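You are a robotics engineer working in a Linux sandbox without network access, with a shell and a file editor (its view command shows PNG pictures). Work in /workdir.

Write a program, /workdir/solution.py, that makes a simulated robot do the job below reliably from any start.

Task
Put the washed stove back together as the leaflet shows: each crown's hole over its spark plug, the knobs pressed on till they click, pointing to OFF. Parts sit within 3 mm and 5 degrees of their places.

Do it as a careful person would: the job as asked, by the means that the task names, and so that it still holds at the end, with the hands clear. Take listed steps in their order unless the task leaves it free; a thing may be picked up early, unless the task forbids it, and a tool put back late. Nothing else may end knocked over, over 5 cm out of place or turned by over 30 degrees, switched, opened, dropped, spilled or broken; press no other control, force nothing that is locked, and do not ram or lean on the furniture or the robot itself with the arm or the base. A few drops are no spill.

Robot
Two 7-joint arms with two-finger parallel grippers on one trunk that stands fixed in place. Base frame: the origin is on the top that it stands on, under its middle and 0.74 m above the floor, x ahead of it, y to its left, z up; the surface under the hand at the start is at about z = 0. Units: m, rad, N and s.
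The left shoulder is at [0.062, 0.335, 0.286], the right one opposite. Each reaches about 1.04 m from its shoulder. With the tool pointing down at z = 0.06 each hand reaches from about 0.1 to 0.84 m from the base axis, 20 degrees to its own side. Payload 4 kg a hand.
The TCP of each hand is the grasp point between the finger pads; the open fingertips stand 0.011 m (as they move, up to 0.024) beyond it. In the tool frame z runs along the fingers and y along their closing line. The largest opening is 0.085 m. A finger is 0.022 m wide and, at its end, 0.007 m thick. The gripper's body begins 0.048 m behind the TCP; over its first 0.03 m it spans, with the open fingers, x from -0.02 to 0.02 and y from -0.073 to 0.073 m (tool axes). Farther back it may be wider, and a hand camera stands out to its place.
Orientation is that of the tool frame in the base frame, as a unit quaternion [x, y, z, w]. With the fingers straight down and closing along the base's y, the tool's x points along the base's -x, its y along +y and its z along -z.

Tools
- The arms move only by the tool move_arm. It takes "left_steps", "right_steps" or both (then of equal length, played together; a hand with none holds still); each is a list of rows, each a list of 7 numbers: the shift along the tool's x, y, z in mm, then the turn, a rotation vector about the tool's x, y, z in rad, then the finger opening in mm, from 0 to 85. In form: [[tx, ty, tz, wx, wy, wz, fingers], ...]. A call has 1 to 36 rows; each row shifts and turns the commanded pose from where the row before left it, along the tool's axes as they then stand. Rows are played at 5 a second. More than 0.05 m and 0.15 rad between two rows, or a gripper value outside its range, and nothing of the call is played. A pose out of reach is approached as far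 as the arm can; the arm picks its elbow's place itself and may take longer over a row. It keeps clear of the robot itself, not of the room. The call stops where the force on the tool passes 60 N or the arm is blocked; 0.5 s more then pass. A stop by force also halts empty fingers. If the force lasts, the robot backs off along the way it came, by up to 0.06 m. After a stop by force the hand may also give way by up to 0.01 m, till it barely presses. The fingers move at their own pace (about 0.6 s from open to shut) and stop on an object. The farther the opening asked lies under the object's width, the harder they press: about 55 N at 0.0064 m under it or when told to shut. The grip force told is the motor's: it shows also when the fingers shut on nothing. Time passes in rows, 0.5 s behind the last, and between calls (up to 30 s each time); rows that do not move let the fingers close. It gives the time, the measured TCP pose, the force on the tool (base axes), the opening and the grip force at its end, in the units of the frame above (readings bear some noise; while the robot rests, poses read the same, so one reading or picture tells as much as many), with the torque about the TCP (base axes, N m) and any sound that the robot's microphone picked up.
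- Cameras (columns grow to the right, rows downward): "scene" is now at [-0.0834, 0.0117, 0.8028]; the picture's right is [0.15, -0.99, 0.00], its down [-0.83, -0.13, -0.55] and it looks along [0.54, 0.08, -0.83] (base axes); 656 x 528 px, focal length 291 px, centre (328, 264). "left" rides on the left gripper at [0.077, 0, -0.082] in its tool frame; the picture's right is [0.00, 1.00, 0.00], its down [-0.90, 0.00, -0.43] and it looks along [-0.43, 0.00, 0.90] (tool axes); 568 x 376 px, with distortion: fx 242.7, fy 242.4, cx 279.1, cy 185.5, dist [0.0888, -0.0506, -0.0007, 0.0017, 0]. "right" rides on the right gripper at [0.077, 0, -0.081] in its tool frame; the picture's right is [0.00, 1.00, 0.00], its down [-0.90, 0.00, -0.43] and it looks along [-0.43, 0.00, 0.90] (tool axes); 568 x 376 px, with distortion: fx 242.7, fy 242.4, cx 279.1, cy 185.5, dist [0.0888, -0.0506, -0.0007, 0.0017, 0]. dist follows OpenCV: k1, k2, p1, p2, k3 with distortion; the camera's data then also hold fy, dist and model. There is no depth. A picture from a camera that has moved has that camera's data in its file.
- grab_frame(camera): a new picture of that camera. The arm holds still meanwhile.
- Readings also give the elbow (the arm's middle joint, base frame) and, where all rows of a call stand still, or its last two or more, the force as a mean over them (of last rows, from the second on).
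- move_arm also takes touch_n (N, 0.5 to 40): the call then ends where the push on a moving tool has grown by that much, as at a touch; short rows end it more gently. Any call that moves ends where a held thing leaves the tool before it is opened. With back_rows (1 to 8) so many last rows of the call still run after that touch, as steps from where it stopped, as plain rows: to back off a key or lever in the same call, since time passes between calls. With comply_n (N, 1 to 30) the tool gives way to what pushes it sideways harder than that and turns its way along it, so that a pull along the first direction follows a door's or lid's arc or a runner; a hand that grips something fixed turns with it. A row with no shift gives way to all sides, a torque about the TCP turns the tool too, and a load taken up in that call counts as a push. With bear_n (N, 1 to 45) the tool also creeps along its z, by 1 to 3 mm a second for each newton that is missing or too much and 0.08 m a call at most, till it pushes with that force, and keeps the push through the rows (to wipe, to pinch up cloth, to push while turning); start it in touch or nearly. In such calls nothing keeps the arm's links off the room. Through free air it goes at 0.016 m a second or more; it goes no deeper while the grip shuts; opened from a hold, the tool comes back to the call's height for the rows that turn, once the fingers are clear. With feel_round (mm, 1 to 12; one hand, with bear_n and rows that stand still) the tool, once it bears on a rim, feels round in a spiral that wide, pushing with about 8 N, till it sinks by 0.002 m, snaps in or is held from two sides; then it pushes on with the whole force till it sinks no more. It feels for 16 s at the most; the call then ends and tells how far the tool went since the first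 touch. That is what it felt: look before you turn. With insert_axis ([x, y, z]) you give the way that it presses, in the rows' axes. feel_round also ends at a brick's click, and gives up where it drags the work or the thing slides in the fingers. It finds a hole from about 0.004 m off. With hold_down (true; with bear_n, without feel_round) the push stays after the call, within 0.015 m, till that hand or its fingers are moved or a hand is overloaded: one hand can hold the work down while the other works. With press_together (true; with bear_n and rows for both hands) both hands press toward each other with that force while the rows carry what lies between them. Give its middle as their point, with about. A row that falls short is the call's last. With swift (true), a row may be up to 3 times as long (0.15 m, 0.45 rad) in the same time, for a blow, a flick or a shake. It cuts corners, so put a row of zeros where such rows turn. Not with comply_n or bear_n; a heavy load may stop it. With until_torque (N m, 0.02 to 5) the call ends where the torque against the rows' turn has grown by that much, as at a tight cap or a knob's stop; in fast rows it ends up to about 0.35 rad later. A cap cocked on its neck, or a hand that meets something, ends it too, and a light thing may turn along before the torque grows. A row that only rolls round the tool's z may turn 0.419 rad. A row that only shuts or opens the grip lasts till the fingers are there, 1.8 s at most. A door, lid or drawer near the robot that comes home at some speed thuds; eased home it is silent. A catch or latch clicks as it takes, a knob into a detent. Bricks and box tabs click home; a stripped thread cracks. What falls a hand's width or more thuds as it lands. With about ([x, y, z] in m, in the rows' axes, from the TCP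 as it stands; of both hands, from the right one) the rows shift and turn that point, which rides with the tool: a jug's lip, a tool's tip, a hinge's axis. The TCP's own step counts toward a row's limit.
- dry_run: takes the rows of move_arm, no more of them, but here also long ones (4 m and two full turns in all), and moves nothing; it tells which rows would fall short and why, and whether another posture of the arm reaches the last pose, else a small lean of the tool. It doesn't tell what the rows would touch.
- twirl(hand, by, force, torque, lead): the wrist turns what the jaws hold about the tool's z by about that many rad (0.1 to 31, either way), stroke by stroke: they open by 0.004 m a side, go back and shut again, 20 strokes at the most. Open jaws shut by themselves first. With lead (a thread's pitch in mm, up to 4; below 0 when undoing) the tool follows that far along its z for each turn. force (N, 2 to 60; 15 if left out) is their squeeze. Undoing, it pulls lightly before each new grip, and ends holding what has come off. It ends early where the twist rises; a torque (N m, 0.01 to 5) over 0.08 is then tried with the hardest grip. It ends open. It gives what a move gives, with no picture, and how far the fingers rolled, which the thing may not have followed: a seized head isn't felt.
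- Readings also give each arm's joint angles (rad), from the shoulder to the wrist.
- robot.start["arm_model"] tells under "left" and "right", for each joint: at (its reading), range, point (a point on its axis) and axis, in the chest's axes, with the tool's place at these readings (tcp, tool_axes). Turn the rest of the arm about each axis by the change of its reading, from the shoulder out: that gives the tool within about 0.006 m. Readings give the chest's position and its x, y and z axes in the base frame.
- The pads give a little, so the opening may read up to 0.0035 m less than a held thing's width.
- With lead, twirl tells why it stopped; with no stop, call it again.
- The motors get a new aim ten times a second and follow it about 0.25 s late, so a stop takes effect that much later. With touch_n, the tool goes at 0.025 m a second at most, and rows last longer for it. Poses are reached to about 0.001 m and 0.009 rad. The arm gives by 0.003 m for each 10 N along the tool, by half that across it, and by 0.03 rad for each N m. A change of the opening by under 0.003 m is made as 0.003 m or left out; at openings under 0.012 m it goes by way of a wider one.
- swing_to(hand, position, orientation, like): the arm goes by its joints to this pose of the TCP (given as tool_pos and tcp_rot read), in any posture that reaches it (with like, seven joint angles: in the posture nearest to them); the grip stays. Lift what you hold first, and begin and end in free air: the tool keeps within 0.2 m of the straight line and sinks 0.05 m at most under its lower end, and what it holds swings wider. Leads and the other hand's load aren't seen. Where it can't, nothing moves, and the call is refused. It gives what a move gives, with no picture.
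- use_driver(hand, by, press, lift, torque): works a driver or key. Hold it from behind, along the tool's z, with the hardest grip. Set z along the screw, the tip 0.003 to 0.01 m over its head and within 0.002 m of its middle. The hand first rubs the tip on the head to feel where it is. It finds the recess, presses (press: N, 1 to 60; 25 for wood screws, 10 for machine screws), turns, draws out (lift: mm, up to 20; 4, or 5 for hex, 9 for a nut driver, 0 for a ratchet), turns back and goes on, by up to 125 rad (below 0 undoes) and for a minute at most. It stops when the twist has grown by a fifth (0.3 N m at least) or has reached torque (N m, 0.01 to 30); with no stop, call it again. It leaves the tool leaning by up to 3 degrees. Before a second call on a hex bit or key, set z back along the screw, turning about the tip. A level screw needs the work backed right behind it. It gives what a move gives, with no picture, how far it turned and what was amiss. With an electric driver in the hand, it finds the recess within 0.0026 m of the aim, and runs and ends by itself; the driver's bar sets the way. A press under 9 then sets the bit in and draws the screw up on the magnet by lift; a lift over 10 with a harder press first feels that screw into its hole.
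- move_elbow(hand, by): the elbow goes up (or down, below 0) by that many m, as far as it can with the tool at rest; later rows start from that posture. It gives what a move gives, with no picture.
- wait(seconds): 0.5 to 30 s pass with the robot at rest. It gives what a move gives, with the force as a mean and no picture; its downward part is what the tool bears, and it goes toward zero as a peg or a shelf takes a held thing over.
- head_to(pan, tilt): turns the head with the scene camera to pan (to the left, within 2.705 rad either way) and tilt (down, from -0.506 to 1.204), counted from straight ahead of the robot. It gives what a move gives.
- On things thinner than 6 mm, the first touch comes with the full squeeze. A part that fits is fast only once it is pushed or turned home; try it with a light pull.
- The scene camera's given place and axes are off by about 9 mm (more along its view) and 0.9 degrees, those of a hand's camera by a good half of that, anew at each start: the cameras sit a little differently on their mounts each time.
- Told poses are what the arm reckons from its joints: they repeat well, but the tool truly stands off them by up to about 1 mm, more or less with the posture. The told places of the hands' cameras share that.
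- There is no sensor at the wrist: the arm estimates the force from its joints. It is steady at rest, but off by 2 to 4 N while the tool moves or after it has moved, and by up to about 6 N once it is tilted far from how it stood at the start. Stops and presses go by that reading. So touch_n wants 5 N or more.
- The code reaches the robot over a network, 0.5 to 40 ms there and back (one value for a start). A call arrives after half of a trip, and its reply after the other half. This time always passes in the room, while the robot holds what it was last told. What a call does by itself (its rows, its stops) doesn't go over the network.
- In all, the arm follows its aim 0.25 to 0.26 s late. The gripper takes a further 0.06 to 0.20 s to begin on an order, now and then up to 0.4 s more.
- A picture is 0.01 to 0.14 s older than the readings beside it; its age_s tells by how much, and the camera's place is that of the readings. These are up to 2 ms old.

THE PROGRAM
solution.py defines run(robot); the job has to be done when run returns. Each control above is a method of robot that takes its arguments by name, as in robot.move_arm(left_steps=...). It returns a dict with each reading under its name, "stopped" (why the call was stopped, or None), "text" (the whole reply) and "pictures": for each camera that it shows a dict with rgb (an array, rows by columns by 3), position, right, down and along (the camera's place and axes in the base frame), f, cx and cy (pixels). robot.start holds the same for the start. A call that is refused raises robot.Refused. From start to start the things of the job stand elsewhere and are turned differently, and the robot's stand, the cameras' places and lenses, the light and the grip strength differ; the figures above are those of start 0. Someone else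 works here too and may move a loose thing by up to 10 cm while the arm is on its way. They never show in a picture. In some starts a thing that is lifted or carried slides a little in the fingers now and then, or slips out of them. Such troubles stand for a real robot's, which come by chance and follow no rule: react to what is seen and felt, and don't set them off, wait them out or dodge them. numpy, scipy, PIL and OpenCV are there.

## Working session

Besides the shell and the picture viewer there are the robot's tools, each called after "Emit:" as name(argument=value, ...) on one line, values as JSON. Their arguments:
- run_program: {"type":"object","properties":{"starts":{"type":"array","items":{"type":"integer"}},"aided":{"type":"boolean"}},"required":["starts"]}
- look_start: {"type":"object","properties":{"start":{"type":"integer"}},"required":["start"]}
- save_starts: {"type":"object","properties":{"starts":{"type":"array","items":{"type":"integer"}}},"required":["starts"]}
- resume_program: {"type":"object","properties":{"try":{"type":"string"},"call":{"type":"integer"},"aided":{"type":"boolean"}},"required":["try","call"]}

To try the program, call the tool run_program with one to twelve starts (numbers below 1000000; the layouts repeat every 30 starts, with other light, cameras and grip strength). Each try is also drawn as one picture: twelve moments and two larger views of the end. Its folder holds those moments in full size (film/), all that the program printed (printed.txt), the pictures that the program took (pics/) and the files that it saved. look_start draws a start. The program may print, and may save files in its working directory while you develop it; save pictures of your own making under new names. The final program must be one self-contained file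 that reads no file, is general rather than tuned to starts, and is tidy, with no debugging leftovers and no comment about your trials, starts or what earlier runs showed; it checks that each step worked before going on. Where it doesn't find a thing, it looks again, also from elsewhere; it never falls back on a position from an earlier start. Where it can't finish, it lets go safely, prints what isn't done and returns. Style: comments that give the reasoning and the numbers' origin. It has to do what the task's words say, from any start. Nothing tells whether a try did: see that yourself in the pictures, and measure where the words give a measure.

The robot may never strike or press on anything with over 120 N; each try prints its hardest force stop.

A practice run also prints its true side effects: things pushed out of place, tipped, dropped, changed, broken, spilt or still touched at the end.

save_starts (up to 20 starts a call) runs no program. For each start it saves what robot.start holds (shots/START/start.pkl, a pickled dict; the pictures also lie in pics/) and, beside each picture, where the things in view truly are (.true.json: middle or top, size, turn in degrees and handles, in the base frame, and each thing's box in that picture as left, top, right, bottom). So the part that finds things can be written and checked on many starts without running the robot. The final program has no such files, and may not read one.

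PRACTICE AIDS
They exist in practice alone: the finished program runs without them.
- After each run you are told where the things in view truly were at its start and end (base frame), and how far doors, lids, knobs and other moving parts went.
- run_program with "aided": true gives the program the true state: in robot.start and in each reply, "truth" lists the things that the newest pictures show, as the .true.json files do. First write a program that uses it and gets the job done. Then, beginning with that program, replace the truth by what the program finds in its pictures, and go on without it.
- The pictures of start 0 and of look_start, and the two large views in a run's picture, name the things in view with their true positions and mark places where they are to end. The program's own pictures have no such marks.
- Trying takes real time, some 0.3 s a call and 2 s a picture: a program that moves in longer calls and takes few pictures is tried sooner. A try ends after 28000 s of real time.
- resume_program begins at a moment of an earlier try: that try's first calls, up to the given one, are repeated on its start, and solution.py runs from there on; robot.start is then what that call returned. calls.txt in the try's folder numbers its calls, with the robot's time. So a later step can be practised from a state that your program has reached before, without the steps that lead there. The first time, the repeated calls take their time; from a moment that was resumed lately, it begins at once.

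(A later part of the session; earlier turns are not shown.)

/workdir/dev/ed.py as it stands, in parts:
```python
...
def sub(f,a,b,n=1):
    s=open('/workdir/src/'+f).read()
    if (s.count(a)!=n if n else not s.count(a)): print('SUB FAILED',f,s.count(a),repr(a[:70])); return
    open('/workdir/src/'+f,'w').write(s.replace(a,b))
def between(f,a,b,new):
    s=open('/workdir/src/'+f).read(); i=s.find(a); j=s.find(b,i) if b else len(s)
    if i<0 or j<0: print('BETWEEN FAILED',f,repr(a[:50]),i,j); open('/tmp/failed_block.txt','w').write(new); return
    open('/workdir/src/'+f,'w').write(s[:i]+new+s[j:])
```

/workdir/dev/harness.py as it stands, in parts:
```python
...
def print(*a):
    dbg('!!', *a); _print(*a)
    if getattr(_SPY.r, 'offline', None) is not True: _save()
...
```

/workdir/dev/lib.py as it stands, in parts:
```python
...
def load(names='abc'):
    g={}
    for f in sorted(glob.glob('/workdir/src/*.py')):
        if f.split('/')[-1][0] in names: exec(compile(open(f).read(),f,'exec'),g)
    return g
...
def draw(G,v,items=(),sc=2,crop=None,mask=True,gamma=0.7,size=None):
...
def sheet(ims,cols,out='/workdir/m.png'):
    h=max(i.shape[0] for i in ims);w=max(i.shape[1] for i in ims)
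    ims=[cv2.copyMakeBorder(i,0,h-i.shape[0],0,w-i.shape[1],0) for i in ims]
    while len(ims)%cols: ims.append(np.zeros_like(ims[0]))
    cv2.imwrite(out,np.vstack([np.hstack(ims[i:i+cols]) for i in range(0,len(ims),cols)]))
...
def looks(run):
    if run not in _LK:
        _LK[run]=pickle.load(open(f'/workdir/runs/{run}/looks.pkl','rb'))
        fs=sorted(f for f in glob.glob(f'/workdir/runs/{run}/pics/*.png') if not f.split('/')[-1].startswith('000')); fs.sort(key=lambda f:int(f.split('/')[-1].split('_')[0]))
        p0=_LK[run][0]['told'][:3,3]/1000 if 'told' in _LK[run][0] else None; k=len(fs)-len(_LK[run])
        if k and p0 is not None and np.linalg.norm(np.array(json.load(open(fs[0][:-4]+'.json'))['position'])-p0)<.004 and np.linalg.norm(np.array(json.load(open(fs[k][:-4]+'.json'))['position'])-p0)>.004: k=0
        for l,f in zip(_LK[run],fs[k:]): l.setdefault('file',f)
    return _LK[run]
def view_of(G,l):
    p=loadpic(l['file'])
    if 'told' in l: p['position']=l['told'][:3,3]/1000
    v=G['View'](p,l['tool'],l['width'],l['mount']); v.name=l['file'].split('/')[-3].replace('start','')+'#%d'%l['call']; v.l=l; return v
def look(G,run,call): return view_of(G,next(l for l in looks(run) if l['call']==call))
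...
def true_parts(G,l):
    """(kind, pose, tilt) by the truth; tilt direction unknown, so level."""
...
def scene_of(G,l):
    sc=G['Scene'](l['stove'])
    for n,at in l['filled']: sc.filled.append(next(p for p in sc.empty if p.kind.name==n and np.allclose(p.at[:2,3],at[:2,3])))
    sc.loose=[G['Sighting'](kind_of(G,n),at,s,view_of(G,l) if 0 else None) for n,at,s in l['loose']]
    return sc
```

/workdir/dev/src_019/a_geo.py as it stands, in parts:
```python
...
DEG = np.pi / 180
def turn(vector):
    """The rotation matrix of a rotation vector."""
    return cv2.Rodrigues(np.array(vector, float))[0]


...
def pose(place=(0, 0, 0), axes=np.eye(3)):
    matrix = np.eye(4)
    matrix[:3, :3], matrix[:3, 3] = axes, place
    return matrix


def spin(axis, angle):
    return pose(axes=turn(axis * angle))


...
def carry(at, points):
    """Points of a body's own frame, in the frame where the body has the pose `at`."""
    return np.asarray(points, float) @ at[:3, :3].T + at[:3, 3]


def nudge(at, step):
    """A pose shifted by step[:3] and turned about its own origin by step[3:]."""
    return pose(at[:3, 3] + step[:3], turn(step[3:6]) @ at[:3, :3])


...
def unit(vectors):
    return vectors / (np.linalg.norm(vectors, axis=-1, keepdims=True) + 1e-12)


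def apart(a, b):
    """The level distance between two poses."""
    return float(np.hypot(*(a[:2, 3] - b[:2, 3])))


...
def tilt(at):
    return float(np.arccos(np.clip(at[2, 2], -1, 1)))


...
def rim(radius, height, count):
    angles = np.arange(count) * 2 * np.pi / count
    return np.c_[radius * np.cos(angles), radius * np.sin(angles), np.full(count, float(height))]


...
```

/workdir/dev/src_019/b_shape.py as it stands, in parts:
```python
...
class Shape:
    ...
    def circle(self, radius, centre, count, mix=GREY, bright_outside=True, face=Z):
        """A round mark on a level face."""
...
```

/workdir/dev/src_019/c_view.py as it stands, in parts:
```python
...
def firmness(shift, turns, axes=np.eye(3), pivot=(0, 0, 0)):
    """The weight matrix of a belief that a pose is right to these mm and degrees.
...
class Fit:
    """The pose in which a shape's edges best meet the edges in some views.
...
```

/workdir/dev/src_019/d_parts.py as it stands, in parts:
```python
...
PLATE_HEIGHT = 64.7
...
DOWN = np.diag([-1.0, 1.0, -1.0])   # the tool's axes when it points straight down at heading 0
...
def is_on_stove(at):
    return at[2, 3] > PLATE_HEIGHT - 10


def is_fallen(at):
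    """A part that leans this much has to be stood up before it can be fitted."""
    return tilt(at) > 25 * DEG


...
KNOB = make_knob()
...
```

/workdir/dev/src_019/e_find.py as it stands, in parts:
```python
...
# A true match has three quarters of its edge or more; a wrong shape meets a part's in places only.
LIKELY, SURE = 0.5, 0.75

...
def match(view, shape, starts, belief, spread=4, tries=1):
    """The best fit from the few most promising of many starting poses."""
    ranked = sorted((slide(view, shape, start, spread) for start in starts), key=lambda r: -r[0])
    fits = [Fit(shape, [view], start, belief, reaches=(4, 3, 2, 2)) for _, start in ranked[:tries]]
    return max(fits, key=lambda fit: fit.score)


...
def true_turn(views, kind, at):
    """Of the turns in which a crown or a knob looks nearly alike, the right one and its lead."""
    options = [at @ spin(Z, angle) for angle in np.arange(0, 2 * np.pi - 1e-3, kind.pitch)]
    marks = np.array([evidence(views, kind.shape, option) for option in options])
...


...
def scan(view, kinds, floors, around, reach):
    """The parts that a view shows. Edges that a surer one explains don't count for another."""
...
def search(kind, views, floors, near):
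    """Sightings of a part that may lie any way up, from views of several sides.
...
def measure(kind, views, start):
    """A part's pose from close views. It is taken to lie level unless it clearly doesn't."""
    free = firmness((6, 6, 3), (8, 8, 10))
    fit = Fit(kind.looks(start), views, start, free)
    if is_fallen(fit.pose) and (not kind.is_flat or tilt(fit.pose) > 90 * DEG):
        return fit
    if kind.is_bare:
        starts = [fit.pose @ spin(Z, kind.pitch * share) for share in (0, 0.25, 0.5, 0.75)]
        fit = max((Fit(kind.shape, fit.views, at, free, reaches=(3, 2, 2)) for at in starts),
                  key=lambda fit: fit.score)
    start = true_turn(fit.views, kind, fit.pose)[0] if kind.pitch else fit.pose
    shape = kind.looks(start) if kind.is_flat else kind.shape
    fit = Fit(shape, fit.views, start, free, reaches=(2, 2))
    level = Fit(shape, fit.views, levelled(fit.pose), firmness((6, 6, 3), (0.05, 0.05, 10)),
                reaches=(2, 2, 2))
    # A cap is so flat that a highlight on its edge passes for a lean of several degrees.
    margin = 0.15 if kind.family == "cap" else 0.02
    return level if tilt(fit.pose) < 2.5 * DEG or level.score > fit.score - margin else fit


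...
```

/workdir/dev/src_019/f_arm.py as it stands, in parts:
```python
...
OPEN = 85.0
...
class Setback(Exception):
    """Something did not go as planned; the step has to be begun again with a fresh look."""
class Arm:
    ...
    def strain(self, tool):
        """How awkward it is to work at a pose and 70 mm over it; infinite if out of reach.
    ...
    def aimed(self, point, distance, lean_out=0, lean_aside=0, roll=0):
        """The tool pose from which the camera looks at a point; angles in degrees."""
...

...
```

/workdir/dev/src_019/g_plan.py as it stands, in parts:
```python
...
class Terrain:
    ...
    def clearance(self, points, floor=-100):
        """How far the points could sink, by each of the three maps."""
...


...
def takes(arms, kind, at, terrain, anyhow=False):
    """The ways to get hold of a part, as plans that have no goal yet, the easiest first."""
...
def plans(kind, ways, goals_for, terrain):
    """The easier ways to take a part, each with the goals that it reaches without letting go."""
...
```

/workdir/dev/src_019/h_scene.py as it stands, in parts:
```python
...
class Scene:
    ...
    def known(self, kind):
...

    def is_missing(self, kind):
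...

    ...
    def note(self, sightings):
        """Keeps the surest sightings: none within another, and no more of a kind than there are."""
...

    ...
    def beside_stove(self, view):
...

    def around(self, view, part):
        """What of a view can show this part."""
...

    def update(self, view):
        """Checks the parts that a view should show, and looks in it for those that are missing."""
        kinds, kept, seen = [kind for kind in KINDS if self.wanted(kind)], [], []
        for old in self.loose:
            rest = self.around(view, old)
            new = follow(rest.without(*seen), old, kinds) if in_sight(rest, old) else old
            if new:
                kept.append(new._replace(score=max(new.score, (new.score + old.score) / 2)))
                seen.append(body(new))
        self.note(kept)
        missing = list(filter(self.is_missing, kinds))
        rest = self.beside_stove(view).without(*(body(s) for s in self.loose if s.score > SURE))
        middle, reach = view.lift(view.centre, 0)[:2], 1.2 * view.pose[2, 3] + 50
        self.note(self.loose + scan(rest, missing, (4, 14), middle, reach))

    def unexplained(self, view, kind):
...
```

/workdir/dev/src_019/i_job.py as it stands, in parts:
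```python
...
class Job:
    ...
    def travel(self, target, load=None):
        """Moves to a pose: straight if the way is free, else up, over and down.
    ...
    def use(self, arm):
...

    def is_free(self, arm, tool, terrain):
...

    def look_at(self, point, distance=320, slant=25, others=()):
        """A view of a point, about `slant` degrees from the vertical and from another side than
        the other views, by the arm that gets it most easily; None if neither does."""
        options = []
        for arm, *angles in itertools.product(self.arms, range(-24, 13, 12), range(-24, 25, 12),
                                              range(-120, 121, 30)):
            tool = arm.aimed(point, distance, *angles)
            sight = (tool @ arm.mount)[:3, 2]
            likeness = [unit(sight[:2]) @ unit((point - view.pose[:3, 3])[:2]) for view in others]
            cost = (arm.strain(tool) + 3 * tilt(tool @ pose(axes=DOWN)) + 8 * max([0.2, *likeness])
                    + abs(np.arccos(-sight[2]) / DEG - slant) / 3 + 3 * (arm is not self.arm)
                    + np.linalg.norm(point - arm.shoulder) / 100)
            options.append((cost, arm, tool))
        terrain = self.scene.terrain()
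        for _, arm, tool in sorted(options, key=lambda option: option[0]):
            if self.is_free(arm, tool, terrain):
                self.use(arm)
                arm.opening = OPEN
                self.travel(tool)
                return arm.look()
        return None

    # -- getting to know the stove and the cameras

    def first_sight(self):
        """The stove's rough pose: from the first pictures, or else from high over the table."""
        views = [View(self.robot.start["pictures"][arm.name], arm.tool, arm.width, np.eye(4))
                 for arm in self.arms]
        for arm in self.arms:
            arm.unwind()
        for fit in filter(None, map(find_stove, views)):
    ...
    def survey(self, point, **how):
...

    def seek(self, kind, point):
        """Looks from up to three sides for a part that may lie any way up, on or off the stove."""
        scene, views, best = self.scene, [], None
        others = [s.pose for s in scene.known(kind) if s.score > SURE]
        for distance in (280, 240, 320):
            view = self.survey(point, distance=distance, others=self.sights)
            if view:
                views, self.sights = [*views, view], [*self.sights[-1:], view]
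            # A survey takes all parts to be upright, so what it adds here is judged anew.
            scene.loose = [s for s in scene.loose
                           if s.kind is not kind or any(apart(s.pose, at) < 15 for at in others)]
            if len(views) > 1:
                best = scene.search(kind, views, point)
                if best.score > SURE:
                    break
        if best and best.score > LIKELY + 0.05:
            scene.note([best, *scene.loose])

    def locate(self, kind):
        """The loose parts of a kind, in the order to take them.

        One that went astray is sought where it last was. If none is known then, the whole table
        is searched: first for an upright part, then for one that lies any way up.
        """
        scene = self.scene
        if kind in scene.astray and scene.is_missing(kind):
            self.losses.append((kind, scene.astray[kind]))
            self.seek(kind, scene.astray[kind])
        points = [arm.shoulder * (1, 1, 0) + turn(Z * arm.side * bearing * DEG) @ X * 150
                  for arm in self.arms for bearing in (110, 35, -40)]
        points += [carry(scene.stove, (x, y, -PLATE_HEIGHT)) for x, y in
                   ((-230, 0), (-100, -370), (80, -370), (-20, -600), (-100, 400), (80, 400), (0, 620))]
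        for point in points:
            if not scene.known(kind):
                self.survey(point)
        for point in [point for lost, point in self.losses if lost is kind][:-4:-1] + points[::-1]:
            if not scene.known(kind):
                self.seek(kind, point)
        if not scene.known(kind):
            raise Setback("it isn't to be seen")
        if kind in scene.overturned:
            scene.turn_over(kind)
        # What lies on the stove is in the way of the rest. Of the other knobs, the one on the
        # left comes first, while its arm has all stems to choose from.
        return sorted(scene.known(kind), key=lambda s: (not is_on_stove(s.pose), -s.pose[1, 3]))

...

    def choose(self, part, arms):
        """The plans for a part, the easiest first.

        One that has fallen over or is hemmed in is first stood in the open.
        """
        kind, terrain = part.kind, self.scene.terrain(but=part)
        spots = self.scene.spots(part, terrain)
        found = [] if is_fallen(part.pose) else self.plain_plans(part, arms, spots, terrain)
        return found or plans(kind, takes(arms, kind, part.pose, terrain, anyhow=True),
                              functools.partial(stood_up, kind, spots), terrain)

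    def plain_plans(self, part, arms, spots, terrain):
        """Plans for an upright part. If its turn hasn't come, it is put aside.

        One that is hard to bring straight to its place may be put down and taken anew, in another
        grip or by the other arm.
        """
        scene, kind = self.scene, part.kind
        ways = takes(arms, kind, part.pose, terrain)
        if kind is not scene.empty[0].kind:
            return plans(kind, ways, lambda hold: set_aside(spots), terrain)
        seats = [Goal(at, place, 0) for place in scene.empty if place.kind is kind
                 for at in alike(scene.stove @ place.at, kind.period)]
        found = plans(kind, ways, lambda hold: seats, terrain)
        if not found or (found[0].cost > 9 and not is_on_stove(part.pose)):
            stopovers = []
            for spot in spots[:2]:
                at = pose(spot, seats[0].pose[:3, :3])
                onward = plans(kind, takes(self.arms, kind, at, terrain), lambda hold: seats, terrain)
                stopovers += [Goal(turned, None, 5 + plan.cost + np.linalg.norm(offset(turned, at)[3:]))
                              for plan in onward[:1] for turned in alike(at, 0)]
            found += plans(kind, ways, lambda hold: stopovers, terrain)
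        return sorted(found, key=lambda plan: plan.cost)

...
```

View /workdir/m.png

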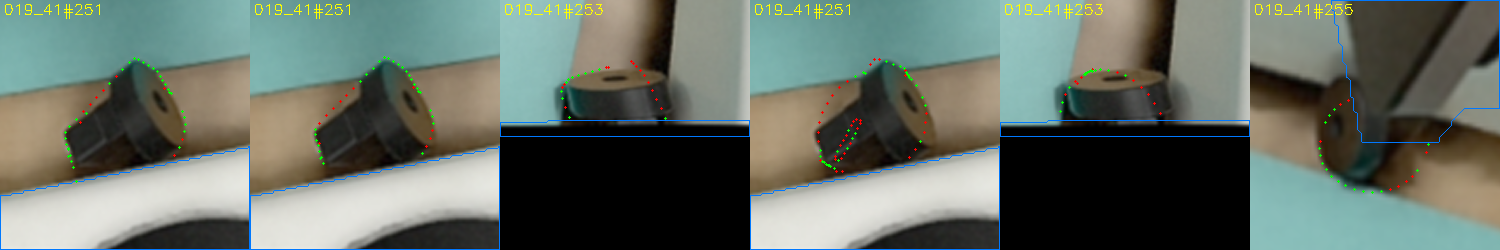

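```bash
cd /workdir/dev; awk '/knob: it slipped/{f=1} f' ../runs/019_start41/log.txt | grep 'pic\|SEEK\|!!\|MEASURE k\|PLAN' | tail -42 | tr '\n' ' ' | sed 's/ pic \w*//g; s/  */ /g' | cut -c1-1900; python3 - <<'E'
from lib import *
G=load('abcdefgh'); p=np.array([421,-127,19.]); ims=[]
for l in looks('019_start41'):
    if l['call'] in (273,321,373,401,406,409,411,419,422,424,439) or 404<l['call']<426:
        v=view_of(G,l); ims.append(draw(G,scene_of(G,l).beside_stove(v),crop=(p,45),size=250,gamma=.6))
sheet(ims,6)
E
```

```text
#379 #381 SEEK knob [ 314.2 -238. 0. ] -> [] TRUE [251. 209. 82.] h1.0 t0 #384 #386 #388 #391 #393 PLAN knob 0 [] !! knob: no grip reaches it #395 #397 #399 SEEK knob [ 314.2 -238. 0. ] -> [('[409.4 -132.0 19.5 h153.5 t96.2]', np.float64(0.6), 'ERR [ 0.4 0.8 -1. ] dh -53.5 tilt 96.2/92')] TRUE [251. 209. 82.] h1.0 t0 PLAN knob 501 c21.8 right pitch 90 w8.2 roll -84->28 goal [397.5 -392.3 20.3 h180.0 t40.0] STOPOVER #401 MEASURE knob 1 [423.4 -125.0 2.0 h0.5 t0.0] s0.49 n74 ERR [ 2.4 2. -3.6] dh 153.5 tilt 0.0/92 from (-0.1 0.6 -0.9 | 0.0 0.5 0.4) PLAN knob 481 c8.4 right pitch 16 w34 roll 73->0 goal [266.3 17.0 64.8 h-30.0 t0.0] STOPOVER #404 MEASURE knob 2 [423.5 -125.4 0.8 h-1.0 t4.7] s0.40 n117 ERR [ 2.4 2.7 -4.8] dh 152.0 tilt 4.7/92 from (0.1 -0.4 -1.1 | -4.6 -0.7 -1.6) !! knob: the two looks at it disagree #407 #409 #411 SEEK knob [ 423.5 -125.6 2.8] -> [] TRUE [251. 209. 82.] h1.0 t0 #414 PLAN knob 77 c12.2 left pitch 0 w34 roll -113->-26 goal [258.0 -44.4 67.8 h1.5 t0.2] #416 !! knob: it isn't where it was #420 #422 #424 SEEK knob [ 423.5 -125.6 2.8] -> [] TRUE [251. 209. 82.] h1.0 t0 #427 #429 #431 #434 #436 PLAN knob 771 c7.9 left pitch 24 w12.5 roll -44->8 goal [258.6 390.9 7.1 h-150.0 t0.0] STOPOVER #439 !! knob: it isn't where it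 was !! not in place: knob 
```

View /workdir/m.png

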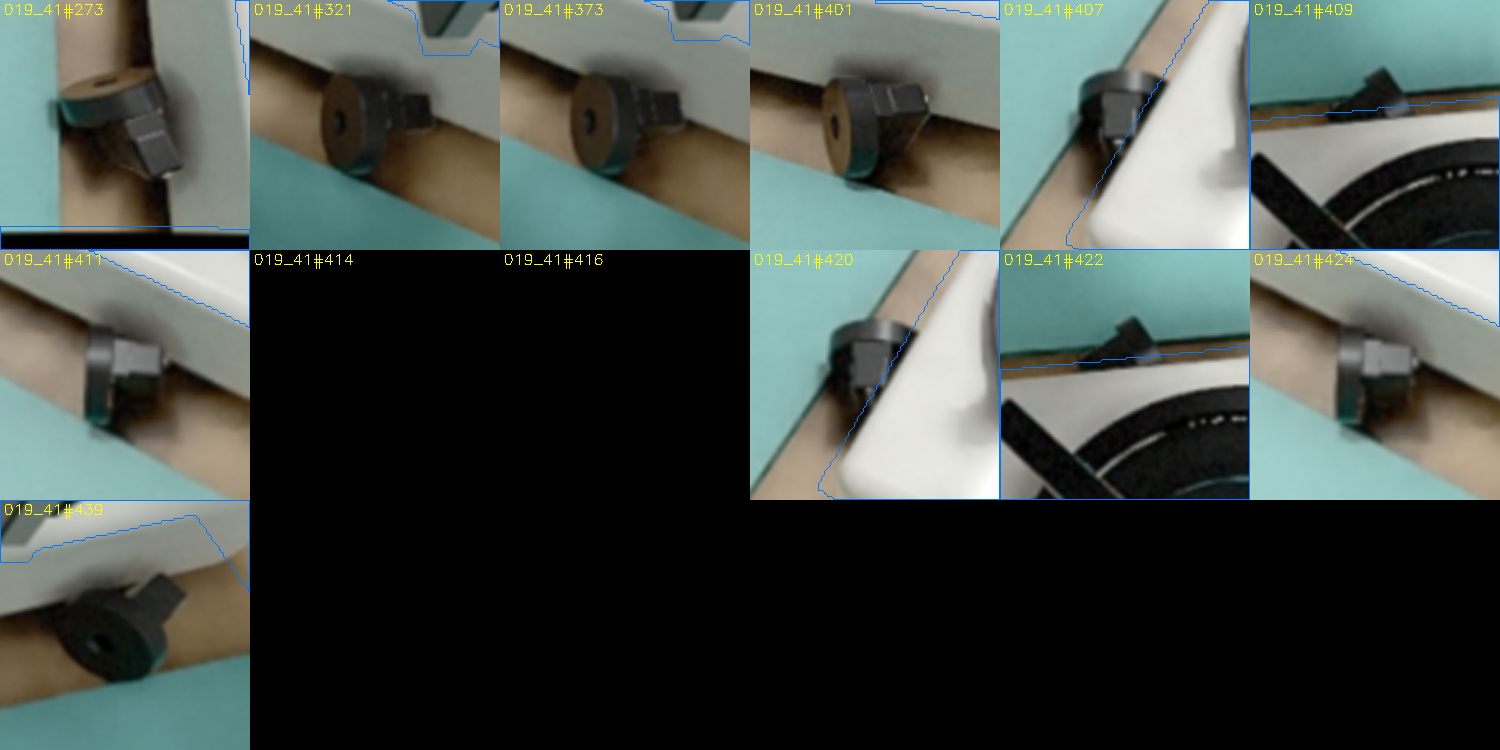

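```bash
cd /workdir; f(){ grep -v '^#.*\(dry\)' runs/$1/log.txt | grep -B$3 -A$4 -m1 "$2" | grep -v 'LOOSE\|STOVE' | sed -E 's/ q \[.*//' | cut -c1-175; echo ------; }; f 019_start44 "close on it rightly" 12 0; f 019_start49 "sit rightly" 24 0;  f 019_start51 "sit rightly" 26 14
```

```text
  PLAN knob 48 c13.3 left pitch 40 w34 roll -11->-31 goal [295.8 139.9 65.2 h-0.9 t0.1] STOPOVER
#210 move_arm l t371.7 n13  [253.5 393.8 125.4] F [1.7, -0.3, 0.3] w 85.2
#211 pic left
  MEASURE knob 1 [209.3 395.1 4.5 h-32.8 t23.6] s0.69 n70 ERR [-2.1 -3.  -3.3] dh 39.2 tilt 23.6/24 from (-0.5 -0.4 -1.0 | 70.3 0.4 -159.3)
  PLAN knob 14 c16.5 left pitch 40 w34 roll -8->-40 goal [295.8 139.9 65.2 h164.1 t0.1] STOPOVER
#213 move_arm l t373.2 n3  [197.4 417.   67.4] F [0.9, 0.2, 0.9] w 48.0
#214 pic left
  MEASURE knob 2 [211.1 395.5 6.9 h-31.1 t26.5] s0.59 n122 ERR [-0.9 -2.1 -1.1] dh 40.9 tilt 26.5/24 from (1.8 0.4 2.4 | -2.6 -2.8 1.2)
#215 move_arm l t376.0 n10 {'touch_n': 10} [198.5 401.7  39. ] F [1.5, 0.7, 0.9] w 48.0
#216 move_arm l t377.3 n2  [199.1 401.7  40.1] F [-1.1, 1.0, 4.1] w 13.2
#217 move_arm l t378.6 n2  [198.8 401.2  39. ] F [-0.8, 0.6, 1.3] w 48.0
!! knob: the fingers didn't close on it rightly
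------
  PROBE (1.0 -0.2 9.1 | 0.4 0.2 -0.3) h 9.14
#76 move_arm l t146.1 n17 {'touch_n': 8} [354.2 260.9 135.7] F [-1.2, -0.2, -1.9] w 25.6
  PROBE (-1.3 0.1 5.7 | -0.1 0.2 0.2) h 5.74
#77 move_arm l t148.6 n14 {'touch_n': 8} [354.9 260.7 136.9] F [-0.8, -0.2, -0.8] w 25.6
  PROBE (0.9 -0.1 6.9 | -0.0 -0.4 0.2) h 6.94
#78 move_arm l t151.7 n16 {'touch_n': 8} [352.8 260.  133.9] F [-2.1, 1.8, -0.6] w 25.2
  PROBE (-0.4 0.5 3.9 | -0.0 0.2 -0.1) h 3.94
#79 move_arm l t152.8 n2  [353.9 259.1 133.8] F [-0.3, 0.2, 0.7] w 40.9
#80 move_arm l t154.1 n4  [356.9 258.8 184.2] F [-0.3, -0.7, -0.3] w 40.9
#81 pic left
  MEASURE large crown 1 [352.4 259.2 76.4 h-44.6 t5.0] s0.75 n381 ERR [-0.8  0.3  1.3] dh 0.4 tilt 5.0/5 from (0.0 -0.7 3.4 | -3.7 -3.5 4.9)
  INSEAT large crown 1 s0.75 n381 (0.0 -0.7 3.4 | -3.7 -3.5 4.9)
#82 move_arm l t157.6 n14  [349.8 246.  182.1] F [-0.7, 0.5, 0.1] w 84.8
#83 pic left
  MEASURE large crown 2 [352.6 259.1 76.5 h-44.6 t5.2] s0.76 n762 ERR [-0.6  0.3  1.5] dh 0.4 tilt 5.2/5 from (0.2 -0.8 3.6 | -3.9 -3.6 5.0)
  INSEAT large crown 2 s0.76 n762 (0.2 -0.8 3.6 | -3.9 -3.6 5.0)
#84 move_arm l t163.2 n24  [354.3 274.5 181.1] F [-0.8, 0.5, -0.4] w 84.8
#85 pic left
  MEASURE large crown 3 [352.6 259.1 76.5 h-44.6 t5.2] s0.77 n1143 ERR [-0.6  0.3  1.4] dh 0.4 tilt 5.2/5 from (0.2 -0.8 3.5 | -3.9 -3.6 5.0)
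  INSEAT large crown 3 s0.77 n1143 (0.2 -0.8 3.5 | -3.9 -3.6 5.0)
  SEATED False large crown ERR [ 1.3 -0.7 -2.8] dh -4.5 tilt 0.0/5
!! large crown: it doesn't sit rightly
------
  MEASURE medium trivet 2 [525.8 -355.0 5.8 h59.1 t6.6] s0.79 n506 ERR [-0.5  0.1 -1.4] dh 0.1 tilt 6.6/7 from (-0.2 -0.4 0.4 | -0.1 0.0 0.1)
#173 move_arm r t296.0 n8 {'touch_n': 10} [ 498.1 -339.6   76.7] F [1.0, -0.1, 0.8] w 20.8
#174 move_arm r t297.2 n2  [ 499.  -339.5   77. ] F [2.1, 0.1, 0.9] w 6.8
#175 move_arm r t301.9 n21  [370.3 -66.8 177.6] F [1.5, 0.6, -1.9] w 6.8
#176 pic right
  INHAND medium trivet (-0.6 0.5 0.1 | -0.2 -0.1 -0.1) s0.89 n194 ERR [ 0.5 -0.7 -1.5] dh 0.1 tilt 0.5/0
#177 move_arm r t308.0 n29 {'touch_n': 8} [371.6 -66.8 132. ] F [1.4, 0.9, -1.5] w 6.8
  PROBE (0.0 -0.7 0.1 | -0.1 -0.2 0.3) h 0.14
#178 move_arm r t309.2 n2  [371.6 -66.8 132. ] F [1.1, 1.0, 0.5] w 21.2
#179 move_arm r t310.5 n4  [371.9 -66.6 182.6] F [1.5, 0.4, 0.1] w 21.2
#180 pic right
  MEASURE medium trivet 1 [405.1 -34.5 68.2 h43.3 t0.0] s0.54 n246 ERR [-0.9 -1.5 -0.8] dh 0.3 tilt 0.0/3 from (5.7 4.3 3.1 | 0.0 0.1 -1.5)
  INSEAT medium trivet 1 s0.54 n246 (5.7 4.3 3.1 | 0.0 0.1 -1.5)
#181 move_arm r t313.8 n13  [407.7 -48.4 173.2] F [0.2, 0.5, 0.4] w 85.2
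#182 pic right
  MEASURE medium trivet 2 [405.1 -34.5 68.4 h43.3 t0.0] s0.43 n502 ERR [-0.9 -1.5 -0.6] dh 0.3 tilt 0.0/3 from (5.8 4.3 3.4 | 0.0 0.1 -1.5)
  INSEAT medium trivet 2 s0.43 n502 (5.8 4.3 3.4 | 0.0 0.1 -1.5)
#183 move_arm r t319.4 n24  [391.  -29.6 173.5] F [1.3, 0.2, -0.7] w 85.2
#184 pic right
  MEASURE medium trivet 3 [405.1 -34.5 68.2 h43.3 t0.0] s0.39 n762 ERR [-0.9 -1.5 -0.8] dh 0.3 tilt 0.0/3 from (5.8 4.3 3.2 | 0.0 0.1 -1.5)
  INSEAT medium trivet 3 s0.39 n762 (5.8 4.3 3.2 | 0.0 0.1 -1.5)
  SEATED False medium trivet ERR [-7.1 -6.1 -4.1] dh 1.8 tilt 0.0/3
!! medium trivet: it doesn't sit rightly
#185 move_arm r t320.9 n4  [390.4 -29.4 233.8] F [0.5, 0.4, 1.2] w 85.2
===== medium trivet t320.9
#186 move_arm r t324.1 n13  [438.3  -6.1 239.3] F [0.3, 0.2, 0.8] w 85.2
#187 pic right
#188 move_arm r t327.6 n13  [388.7 -15.2 204.9] F [1.5, -0.4, 0.3] w 85.2
#189 pic right
  SEEK medium trivet [405.1 -34.5  68.2] -> [('[404.9 -34.3 67.2 h43.2 t2.7]', np.float64(0.76), 'ERR [ 0.  -0.5 -1.8] dh 0.2 tilt 2.7/3')] TRUE [406. -33.  98.] h-47.0 t3
  PLAN medium trivet 376 c0.0 left pitch 0 w6.9 roll -2->3 goal [399.3 -38.8 65.1 h44.8 t0.0] 
#190 move_arm r t340.9 n24  [ 312.5 -593.5  228.8] F [1.4, 0.2, 0.6] w 85.2
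#191 move_arm l t345.6 n20  [331.4 -50.1 211.8] F [-0.1, 0.4, 1.5] w 85.2
#192 pic left
------
```

```bash
cd /workdir; f(){ grep -v '^#.*\(dry\)' runs/$1/log.txt | grep -B$3 -A$4 -m1 "$2" | grep -v 'STOVE' | sed -E 's/ q \[.*//' | cut -c1-${W:-190}; echo ------; }; f 019_start55 "disagree" 8 0; f 019_start97 "no grip" 8 34
```

```text
#53 move_arm r t101.9 n11  [ 331.7 -255.2  114.6] F [-0.2, -0.8, -0.8] w 85.1
#54 pic right
  LOOSE *small cap [275, -190, 15] 0.99; centre cap [522, 367, 14] 0.98; *medium cap [276, -279, 16] 0.96; *knob [223, -359, 8] 0.94; ring [286, 517, 16] 0.94; medium trivet [490, -400, 6] 0
  MEASURE medium crown 1 [367.1 -318.5 6.3 h-97.0 t0.0] s0.88 n241 ERR [ 0.1 -0.5 -1.8] dh -0.0 tilt 0.0/0 from (-0.2 -0.8 -0.2 | -0.4 1.2 -97.1)
  PLAN medium crown 131 c0.1 right pitch 0 w55.0 roll -25->15 goal [406.9 -48.6 72.8 h-20.2 t0.1] 
#56 move_arm r t104.5 n8  [ 367.3 -319.1   72. ] F [-0.7, 1.8, -0.1] w 69.3
#57 pic right
  MEASURE medium crown 2 [367.1 -318.5 6.3 h-97.0 t0.0] s0.44 n482 ERR [-16.9 -64.5  -1.9] dh -1.0 tilt 0.0/0 from (-0.0 -0.0 -0.0 | -0.0 -0.0 -0.0)
!! medium crown: the two looks at it disagree
------
  SEATED True large trivet ERR [ 0.9 -0.6 -1.1] dh -0.1 tilt 0.0/0
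===== knob t319.8
  PLAN knob 492 c4.0 left pitch 48 w36 roll -15->1 goal [283.8 387.0 11.5 h120.0 t8.0] STOPOVER
#185 move_arm l t323.5 n10  [207.3 337.2  99.7] F [0.7, -0.7, 0.6] w 84.8
#186 pic left
  LOOSE knob [329, -399, 7] 0.94; knob [211, -368, 7] 0.93; *knob [158, 393, 6] 0.80 t19
  MEASURE knob 1 [157.6 393.7 5.1 h108.1 t22.3] s0.78 n48 ERR [-2.5  0.5 -1.5] dh -0.9 tilt 22.3/22 from (-0.3 0.5 -0.7 | 2.3 -2.9 -3.5)
  PLAN knob 8 c17.7 left pitch 40 w12.5 roll -5->-17 goal [229.0 153.4 65.1 h-79.1 t0.0] STOPOVER
!! knob: no grip reaches it
#195 move_arm l t325.3 n4  [216.9 339.5 156.6] F [-1.2, 0.2, 1.4] w 84.8
===== knob t325.3
#196 move_arm l t327.5 n8  [207.4 422.5 173.9] F [0.7, -0.4, -0.2] w 84.8
#197 pic left
  LOOSE knob [329, -399, 7] 0.94; knob [211, -368, 7] 0.93; *knob [158, 392, 4] 0.89 t20
#198 move_arm l t333.1 n20  [168.6 429.2 138.3] F [-0.6, -0.7, -0.5] w 84.8
#199 pic left
  LOOSE knob [329, -399, 7] 0.94; knob [211, -368, 7] 0.93; *knob [160, 392, 5] 0.93 t22
  SEEK knob [157.9 393.2   5.8] -> [('[328.5 -399.3 6.7 h-110.5 t1.3]', np.float64(0.94), 'ERR [-0.8 -0.4 -2. ] dh 0.5 tilt 1.3/0'), ('[210.6 -368.4 6.7 h-88.8 t1.3]', np.float64(0.93), 'ERR
  PLAN knob 8 c17.8 left pitch 40 w12.5 roll -4->-17 goal [229.0 153.4 65.1 h-79.1 t0.0] STOPOVER
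#200 move_arm l t344.7 n11  [169.5 465.3 112.5] F [-0.3, 0.8, -2.7] w 84.8
#201 pic left
  LOOSE knob [329, -399, 7] 0.94; knob [211, -368, 7] 0.93; *knob [161, 393, 7] 0.90 t22
  MEASURE knob 1 [160.6 392.1 7.1 h109.1 t22.3] s0.89 n70 ERR [ 0.5 -0.9  0.5] dh 0.1 tilt 22.3/22 from (0.0 -0.5 -0.2 | -0.3 0.0 0.2)
  PLAN knob 8 c17.6 left pitch 40 w12.5 roll -4->-17 goal [229.0 153.4 65.1 h-79.1 t0.0] STOPOVER
!! knob: no grip reaches it
#210 move_arm l t346.4 n4  [160.6 476.7 165.5] F [-1.3, -0.4, -3.4] w 84.8
===== knob t346.4
#211 move_arm l t352.0 n25  [191.7 368.3 179.9] F [0.5, -0.5, -0.3] w 84.8
#212 pic left
  LOOSE knob [329, -399, 7] 0.94; *knob [159, 394, 5] 0.94 t22; knob [211, -368, 7] 0.93
#213 move_arm l t355.3 n9  [193.5 419.4 138.8] F [0.1, -1.1, 0.6] w 84.8
#214 pic left
  LOOSE knob [329, -399, 7] 0.94; knob [211, -368, 7] 0.93; *knob [149, 392, 1] 0.78
  SEEK knob [160.6 392.6   7.4] -> [('[328.5 -399.3 6.7 h-110.5 t1.3]', np.float64(0.94), 'ERR [-0.8 -0.4 -2. ] dh 0.5 tilt 1.3/0'), ('[210.6 -368.4 6.7 h-88.8 t1.3]', np.float64(0.93), 'ERR
  PLAN knob 493 c4.9 left pitch 56 w36 roll -10->-7 goal [284.6 386.8 13.9 h90.0 t16.0] STOPOVER
#215 move_arm l t367.7 n9  [218.2 340.8  95.6] F [1.1, -0.3, -0.6] w 84.8
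#216 pic left
  LOOSE knob [329, -399, 7] 0.94; knob [211, -368, 7] 0.93; *knob [158, 393, 5] 0.85 t23
  MEASURE knob 1 [156.6 393.3 4.7 h-75.7 t21.2] s0.82 n48 ERR [-3.2  0.1 -1.8] dh 175.3 tilt 21.2/22 from (-1.3 0.1 -0.7 | 66.8 1.9 -166.6)
  PLAN knob 8 c18.2 left pitch 40 w12.5 roll -5->-17 goal [229.0 153.4 65.1 h100.9 t0.0] STOPOVER
#218 move_arm l t372.1 n15  [128.1 420.1  61.2] F [0.8, -0.7, -3.6] w 26.4
#219 pic left
  MEASURE knob 2 [159.4 393.1 6.3 h-79.4 t29.2] s0.49 n126 ERR [-2.1 -0.1 -1. ] dh 171.6 tilt 29.2/22 from (2.8 -0.2 1.6 | 1.9 -7.9 -3.3)
------
```

```bash
cd /workdir/dev; cat > e1.py <<'E'
from ed import *
between('i_job.py','    def look_at(','    # -- getting to know','''    def look_at(self, point, distance=320, slant=25, others=()):
        """A view of a point, about `slant` degrees from the vertical and from another side than
        the other views, by the arm that gets it most easily; None if neither does.

        Down on the table, the stove or a trivet may hide the point from some sides.
        """
        options, terrain = [], self.scene.terrain()
        for arm, *angles in itertools.product(self.arms, range(-24, 13, 12), range(-24, 25, 12),
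                                              range(-120, 121, 30)):
            tool = arm.aimed(point, distance, *angles)
            sight = (tool @ arm.mount)[:3, 2]
            likeness = [unit(sight[:2]) @ unit((point - view.pose[:3, 3])[:2]) for view in others]
            cost = (arm.strain(tool) + 3 * tilt(tool @ pose(axes=DOWN)) + 8 * max([0.2, *likeness])
                    + abs(np.arccos(-sight[2]) / DEG - slant) / 3 + 3 * (arm is not self.arm)
                    + np.linalg.norm(point - arm.shoulder) / 100)
            if not is_on_stove(pose(point)):
                line = np.linspace(point - 30 * sight, point - 130 * sight, 15)
                cost += 10 * (terrain.clearance(line)[-1] < 0)
            options.append((cost, arm, tool))
        for _, arm, tool in sorted(options, key=lambda option: option[0]):
            if self.is_free(arm, tool, terrain):
                self.use(arm)
                arm.opening = OPEN
                self.travel(tool)
                return arm.look()
        return None

''')
between('i_job.py','    def seek(','        if not scene.known(kind):\n            raise Setback("it isn\'t to be seen")','''    def circle(self, kind, point, distance):
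        """The likeliest sighting of a part from up to three sides of a point, or None."""
        scene, views, best = self.scene, [], None
        others = [s.pose for s in scene.known(kind) if s.score > SURE]
        for farther in (0, -40, 40):
            view = self.survey(point, distance=distance + farther, others=self.sights)
            if view:
                views, self.sights = [*views, view], [*self.sights[-1:], view]
            # A survey takes all parts to be upright, so what it adds here is judged anew.
            scene.loose = [s for s in scene.loose
                           if s.kind is not kind or any(apart(s.pose, at) < 15 for at in others)]
            if len(views) > 1:
                best = scene.search(kind, views, point)
                if best.score > SURE:
                    break
        return best

    def seek(self, kind, point):
        """Looks for a part that may lie any way up, and closer at what is only a little like it."""
        best = self.circle(kind, point, 280)
        if best and FAINT_LIKENESS < best.score <= SURE:
            best = self.circle(kind, carry(best.pose, kind.hull).mean(0), 220)
        if best and best.score > LIKELY:
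            self.scene.note([best, *self.scene.loose])

    def locate(self, kind):
        """The loose parts of a kind, in the order to take them.

        One that went astray is sought where it last was. If none is known then, the whole table
        is searched from there outward: first for an upright part, then for one any way up.
        """
        scene = self.scene
        if kind in scene.astray and scene.is_missing(kind):
            self.losses.append((kind, scene.astray[kind]))
            self.seek(kind, scene.astray[kind])
        points = [arm.shoulder * (1, 1, 0) + turn(Z * arm.side * bearing * DEG) @ X * 150
                  for arm in self.arms for bearing in (110, 35, -40)]
        points += [carry(scene.stove, (x, y, -PLATE_HEIGHT)) for x, y in
                   ((-230, 0), (-100, -370), (80, -370), (-20, -600), (-100, 400), (80, 400), (0, 620))]
        lost_at = [point for lost, point in self.losses if lost is kind][-3:]
        if lost_at:
            points.sort(key=lambda point: cdist([point], lost_at).min())
        for point in points:
            if not scene.known(kind):
                self.survey(point)
        for point in lost_at + points:
            if not scene.known(kind):
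                self.seek(kind, point)
''')
sub('e_find.py','''LIKELY, SURE = 0.5, 0.75''','''FAINT_LIKENESS, LIKELY, SURE = 0.4, 0.5, 0.75''')
sub('h_scene.py','''        self.note(self.loose + scan(rest, missing, (4, 14), middle, reach))
''','''        # The scan is for upright parts; one that has fallen over would give it a poor match.
        self.note(self.loose + [new for new in scan(rest, missing, (4, 14), middle, reach)
                                if new.score > SURE or new.kind not in self.astray])
''')
between('i_job.py','    def choose(','    def plain_plans(','''    def choose(self, part, arms):
        """The plans for a part, the easiest first.

        One that has fallen over or is hemmed in is first stood in the open, in any grip that
        will do. That costs about as much as an awkward plain plan.
        """
        kind, terrain = part.kind, self.scene.terrain(but=part)
        spots = self.scene.spots(part, terrain)
        found = [] if is_fallen(part.pose) else self.plain_plans(part, arms, spots, terrain)
        if not found or found[0].cost > 12:
            found += [plan._replace(cost=plan.cost + 11) for plan in plans(
                kind, takes(arms, kind, part.pose, terrain, anyhow=True),
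                functools.partial(stood_up, kind, spots), terrain)]
        return sorted(found, key=lambda plan: plan.cost)

''')
sub('e_find.py','''    if kind.is_bare:
        starts = [fit.pose @ spin(Z, kind.pitch * share) for share in (0, 0.25, 0.5, 0.75)]
        fit = max((Fit(kind.shape, fit.views, at, free, reaches=(3, 2, 2)) for at in starts),
                  key=lambda fit: fit.score)
''','''    if kind.is_bare or (kind is KNOB and fit.score < 0.85):
        starts = [fit.pose @ spin(Z, kind.pitch * share / 6) for share in range(6)]
        fit = max((Fit(kind.shape, fit.views, at, free, reaches=(4, 3, 2, 2)[kind.is_bare:])
                   for at in starts), key=lambda fit: fit.score)
''')
E
python3 e1.py; cat > t6.py <<'E'
"""knob measures: replays the first close look of every knob approach"""
from lib import *
import os,re
G=load('abcdefgh'); K=G['KNOB']; DEG=np.pi/180; n=bad=0
for run in sorted(r for r in os.listdir('/workdir/runs') if r>='015'):
    A=looks(run)
    for l,nx in zip(A,A[1:]):
        if 'look_closely' in l['stack'] and l['kind']=='knob' and l['truth'] and nx['stack'][0]=='approach':
            sc=scene_of(G,l); tip=G['carry'](l['tool'],(0,0,90)); P=[s for s in sc.loose if s.kind is K]; T=[x for x in true_parts(G,l) if x[0] is K]
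            if not P or not T: continue
            s=min(P,key=lambda s:np.linalg.norm(s.pose[:3,3]-tip)); k,at,t=min(T,key=lambda x:G['apart'](x[1],s.pose))
            if G['apart'](at,s.pose)>20 or t>28: continue
            v=sc.around(view_of(G,l),s); f=G['measure'](K,[v],G['confirm'](v,K,s.pose).pose); dh=G['wrap'](G['heading'](f.pose)-G['heading'](at))/DEG; n+=1
            if abs(dh)>5 or abs(G['tilt'](f.pose)/DEG-t)>6: bad+=1; print(run,l['call'],f's{f.score:.2f} dh{dh:.0f} t{G["tilt"](f.pose)/DEG:.0f}/{t}')
print(n,bad)
E
export OMP_NUM_THREADS=1; python3 t6.py
```

```text
015_start35 204 s0.71 dh-16 t10/0Traceback (most recent call last):
  File "/workdir/dev/t6.py", line 6, in <module>
    A=looks(run)
  File "/workdir/dev/lib.py", line 41, in looks
    _LK[run]=pickle.load(open(f'/workdir/runs/{run}/looks.pkl','rb'))
                         ~~~~^^^^^^^^^^^^^^^^^^^^^^^^^^^^^^^^^^^^^^^
FileNotFoundError: [Errno 2] No such file or directory: '/workdir/runs/015_start53/looks.pkl'
```

```bash
cd /workdir/dev; sed -i "s/if r>='015'):/if r>='015' and os.path.exists(f'\/workdir\/runs\/{r}\/looks.pkl')):/" t6.py; export OMP_NUM_THREADS=1; python3 t6.py
```

```text
015_start35 204 s0.71 dh-16 t10/0
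017_start34 625 s0.57 dh170 t35/26
017_start37 697 s0.65 dh169 t18/22
017_start43 563 s0.70 dh-19 t20/22
018_start64 2473 s0.18 dh115 t23/25
018_start67 507 s0.74 dh-180 t13/22
019_start42 218 s0.72 dh6 t27/24
019_start44 211 s0.63 dh-141 t25/24
019_start97 216 s0.80 dh-37 t21/22
144 9
```

```bash
cd /workdir/dev; cat > t7.py <<'E'
from lib import *
G=load('abcdefgh'); K=G['KNOB']; DEG=np.pi/180; globals().update({k:G[k] for k in 'Fit firmness spin Z nudge levelled rim match tilt true_turn'.split()}); ims=[]
for run,c in [('015_start35',204),('017_start34',625),('017_start37',697),('017_start43',563),('018_start67',507),('019_start42',218),('019_start44',211),('019_start97',216)]:
    l=next(l for l in looks(run) if l['call']==c); sc=scene_of(G,l); tip=G['carry'](l['tool'],(0,0,90)); P=[s for s in sc.loose if s.kind is K]; T=[x for x in true_parts(G,l) if x[0] is K]
    s=min(P,key=lambda s:np.linalg.norm(s.pose[:3,3]-tip)); k,at,t=min(T,key=lambda x:G['apart'](x[1],s.pose))
    v=sc.around(view_of(G,l),s); f=G['measure'](K,[v],G['confirm'](v,K,s.pose).pose); t0=time.time()
    mid=G['carry'](f.pose,Z*13); flat=G['pose'](mid)
    starts=[nudge(flat@spin(Z,a*DEG),np.r_[0,0,0,ax*20*DEG])@G['pose'](-13*Z) for a in range(0,360,20) for ax in [0*Z,*rim(1,0,6)]]
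    g=match(v,K.shape,starts,firmness((6,6,3),(8,8,10)),tries=8); g=Fit(K.shape,[v],true_turn([v],K,g.pose)[0],firmness((6,6,3),(8,8,10)),reaches=(2,2))
    d=lambda f:f"s{f.score:.2f} dh{G['wrap'](G['heading'](f.pose)-G['heading'](at))/DEG:.0f} t{tilt(f.pose)/DEG:.0f}/{t}"
    print(run,c,d(f),'|',d(g),f'{time.time()-t0:.1f}s'); ims.append(draw(G,v,[(K.shape,g.pose)],crop=(mid,32),size=240,gamma=.55))
sheet(ims,8)
E
export OMP_NUM_THREADS=1; python3 t7.py
```

```text
015_start35 204 s0.71 dh-16 t10/0 | s0.90 dh2 t1/0 0.1s
017_start34 625 s0.57 dh170 t35/26 | s0.83 dh-1 t24/26 0.1s
017_start37 697 s0.65 dh169 t18/22 | s0.65 dh7 t19/22 0.1s
017_start43 563 s0.70 dh-19 t20/22 | s0.90 dh-1 t22/22 0.1s
018_start67 507 s0.74 dh-180 t13/22 | s0.60 dh2 t12/22 0.1s
019_start42 218 s0.72 dh6 t27/24 | s0.80 dh-1 t24/24 0.1s
019_start44 211 s0.63 dh-141 t25/24 | s0.79 dh1 t22/24 0.1s
019_start97 216 s0.80 dh-37 t21/22 | s0.71 dh111 t22/22 0.1s
```

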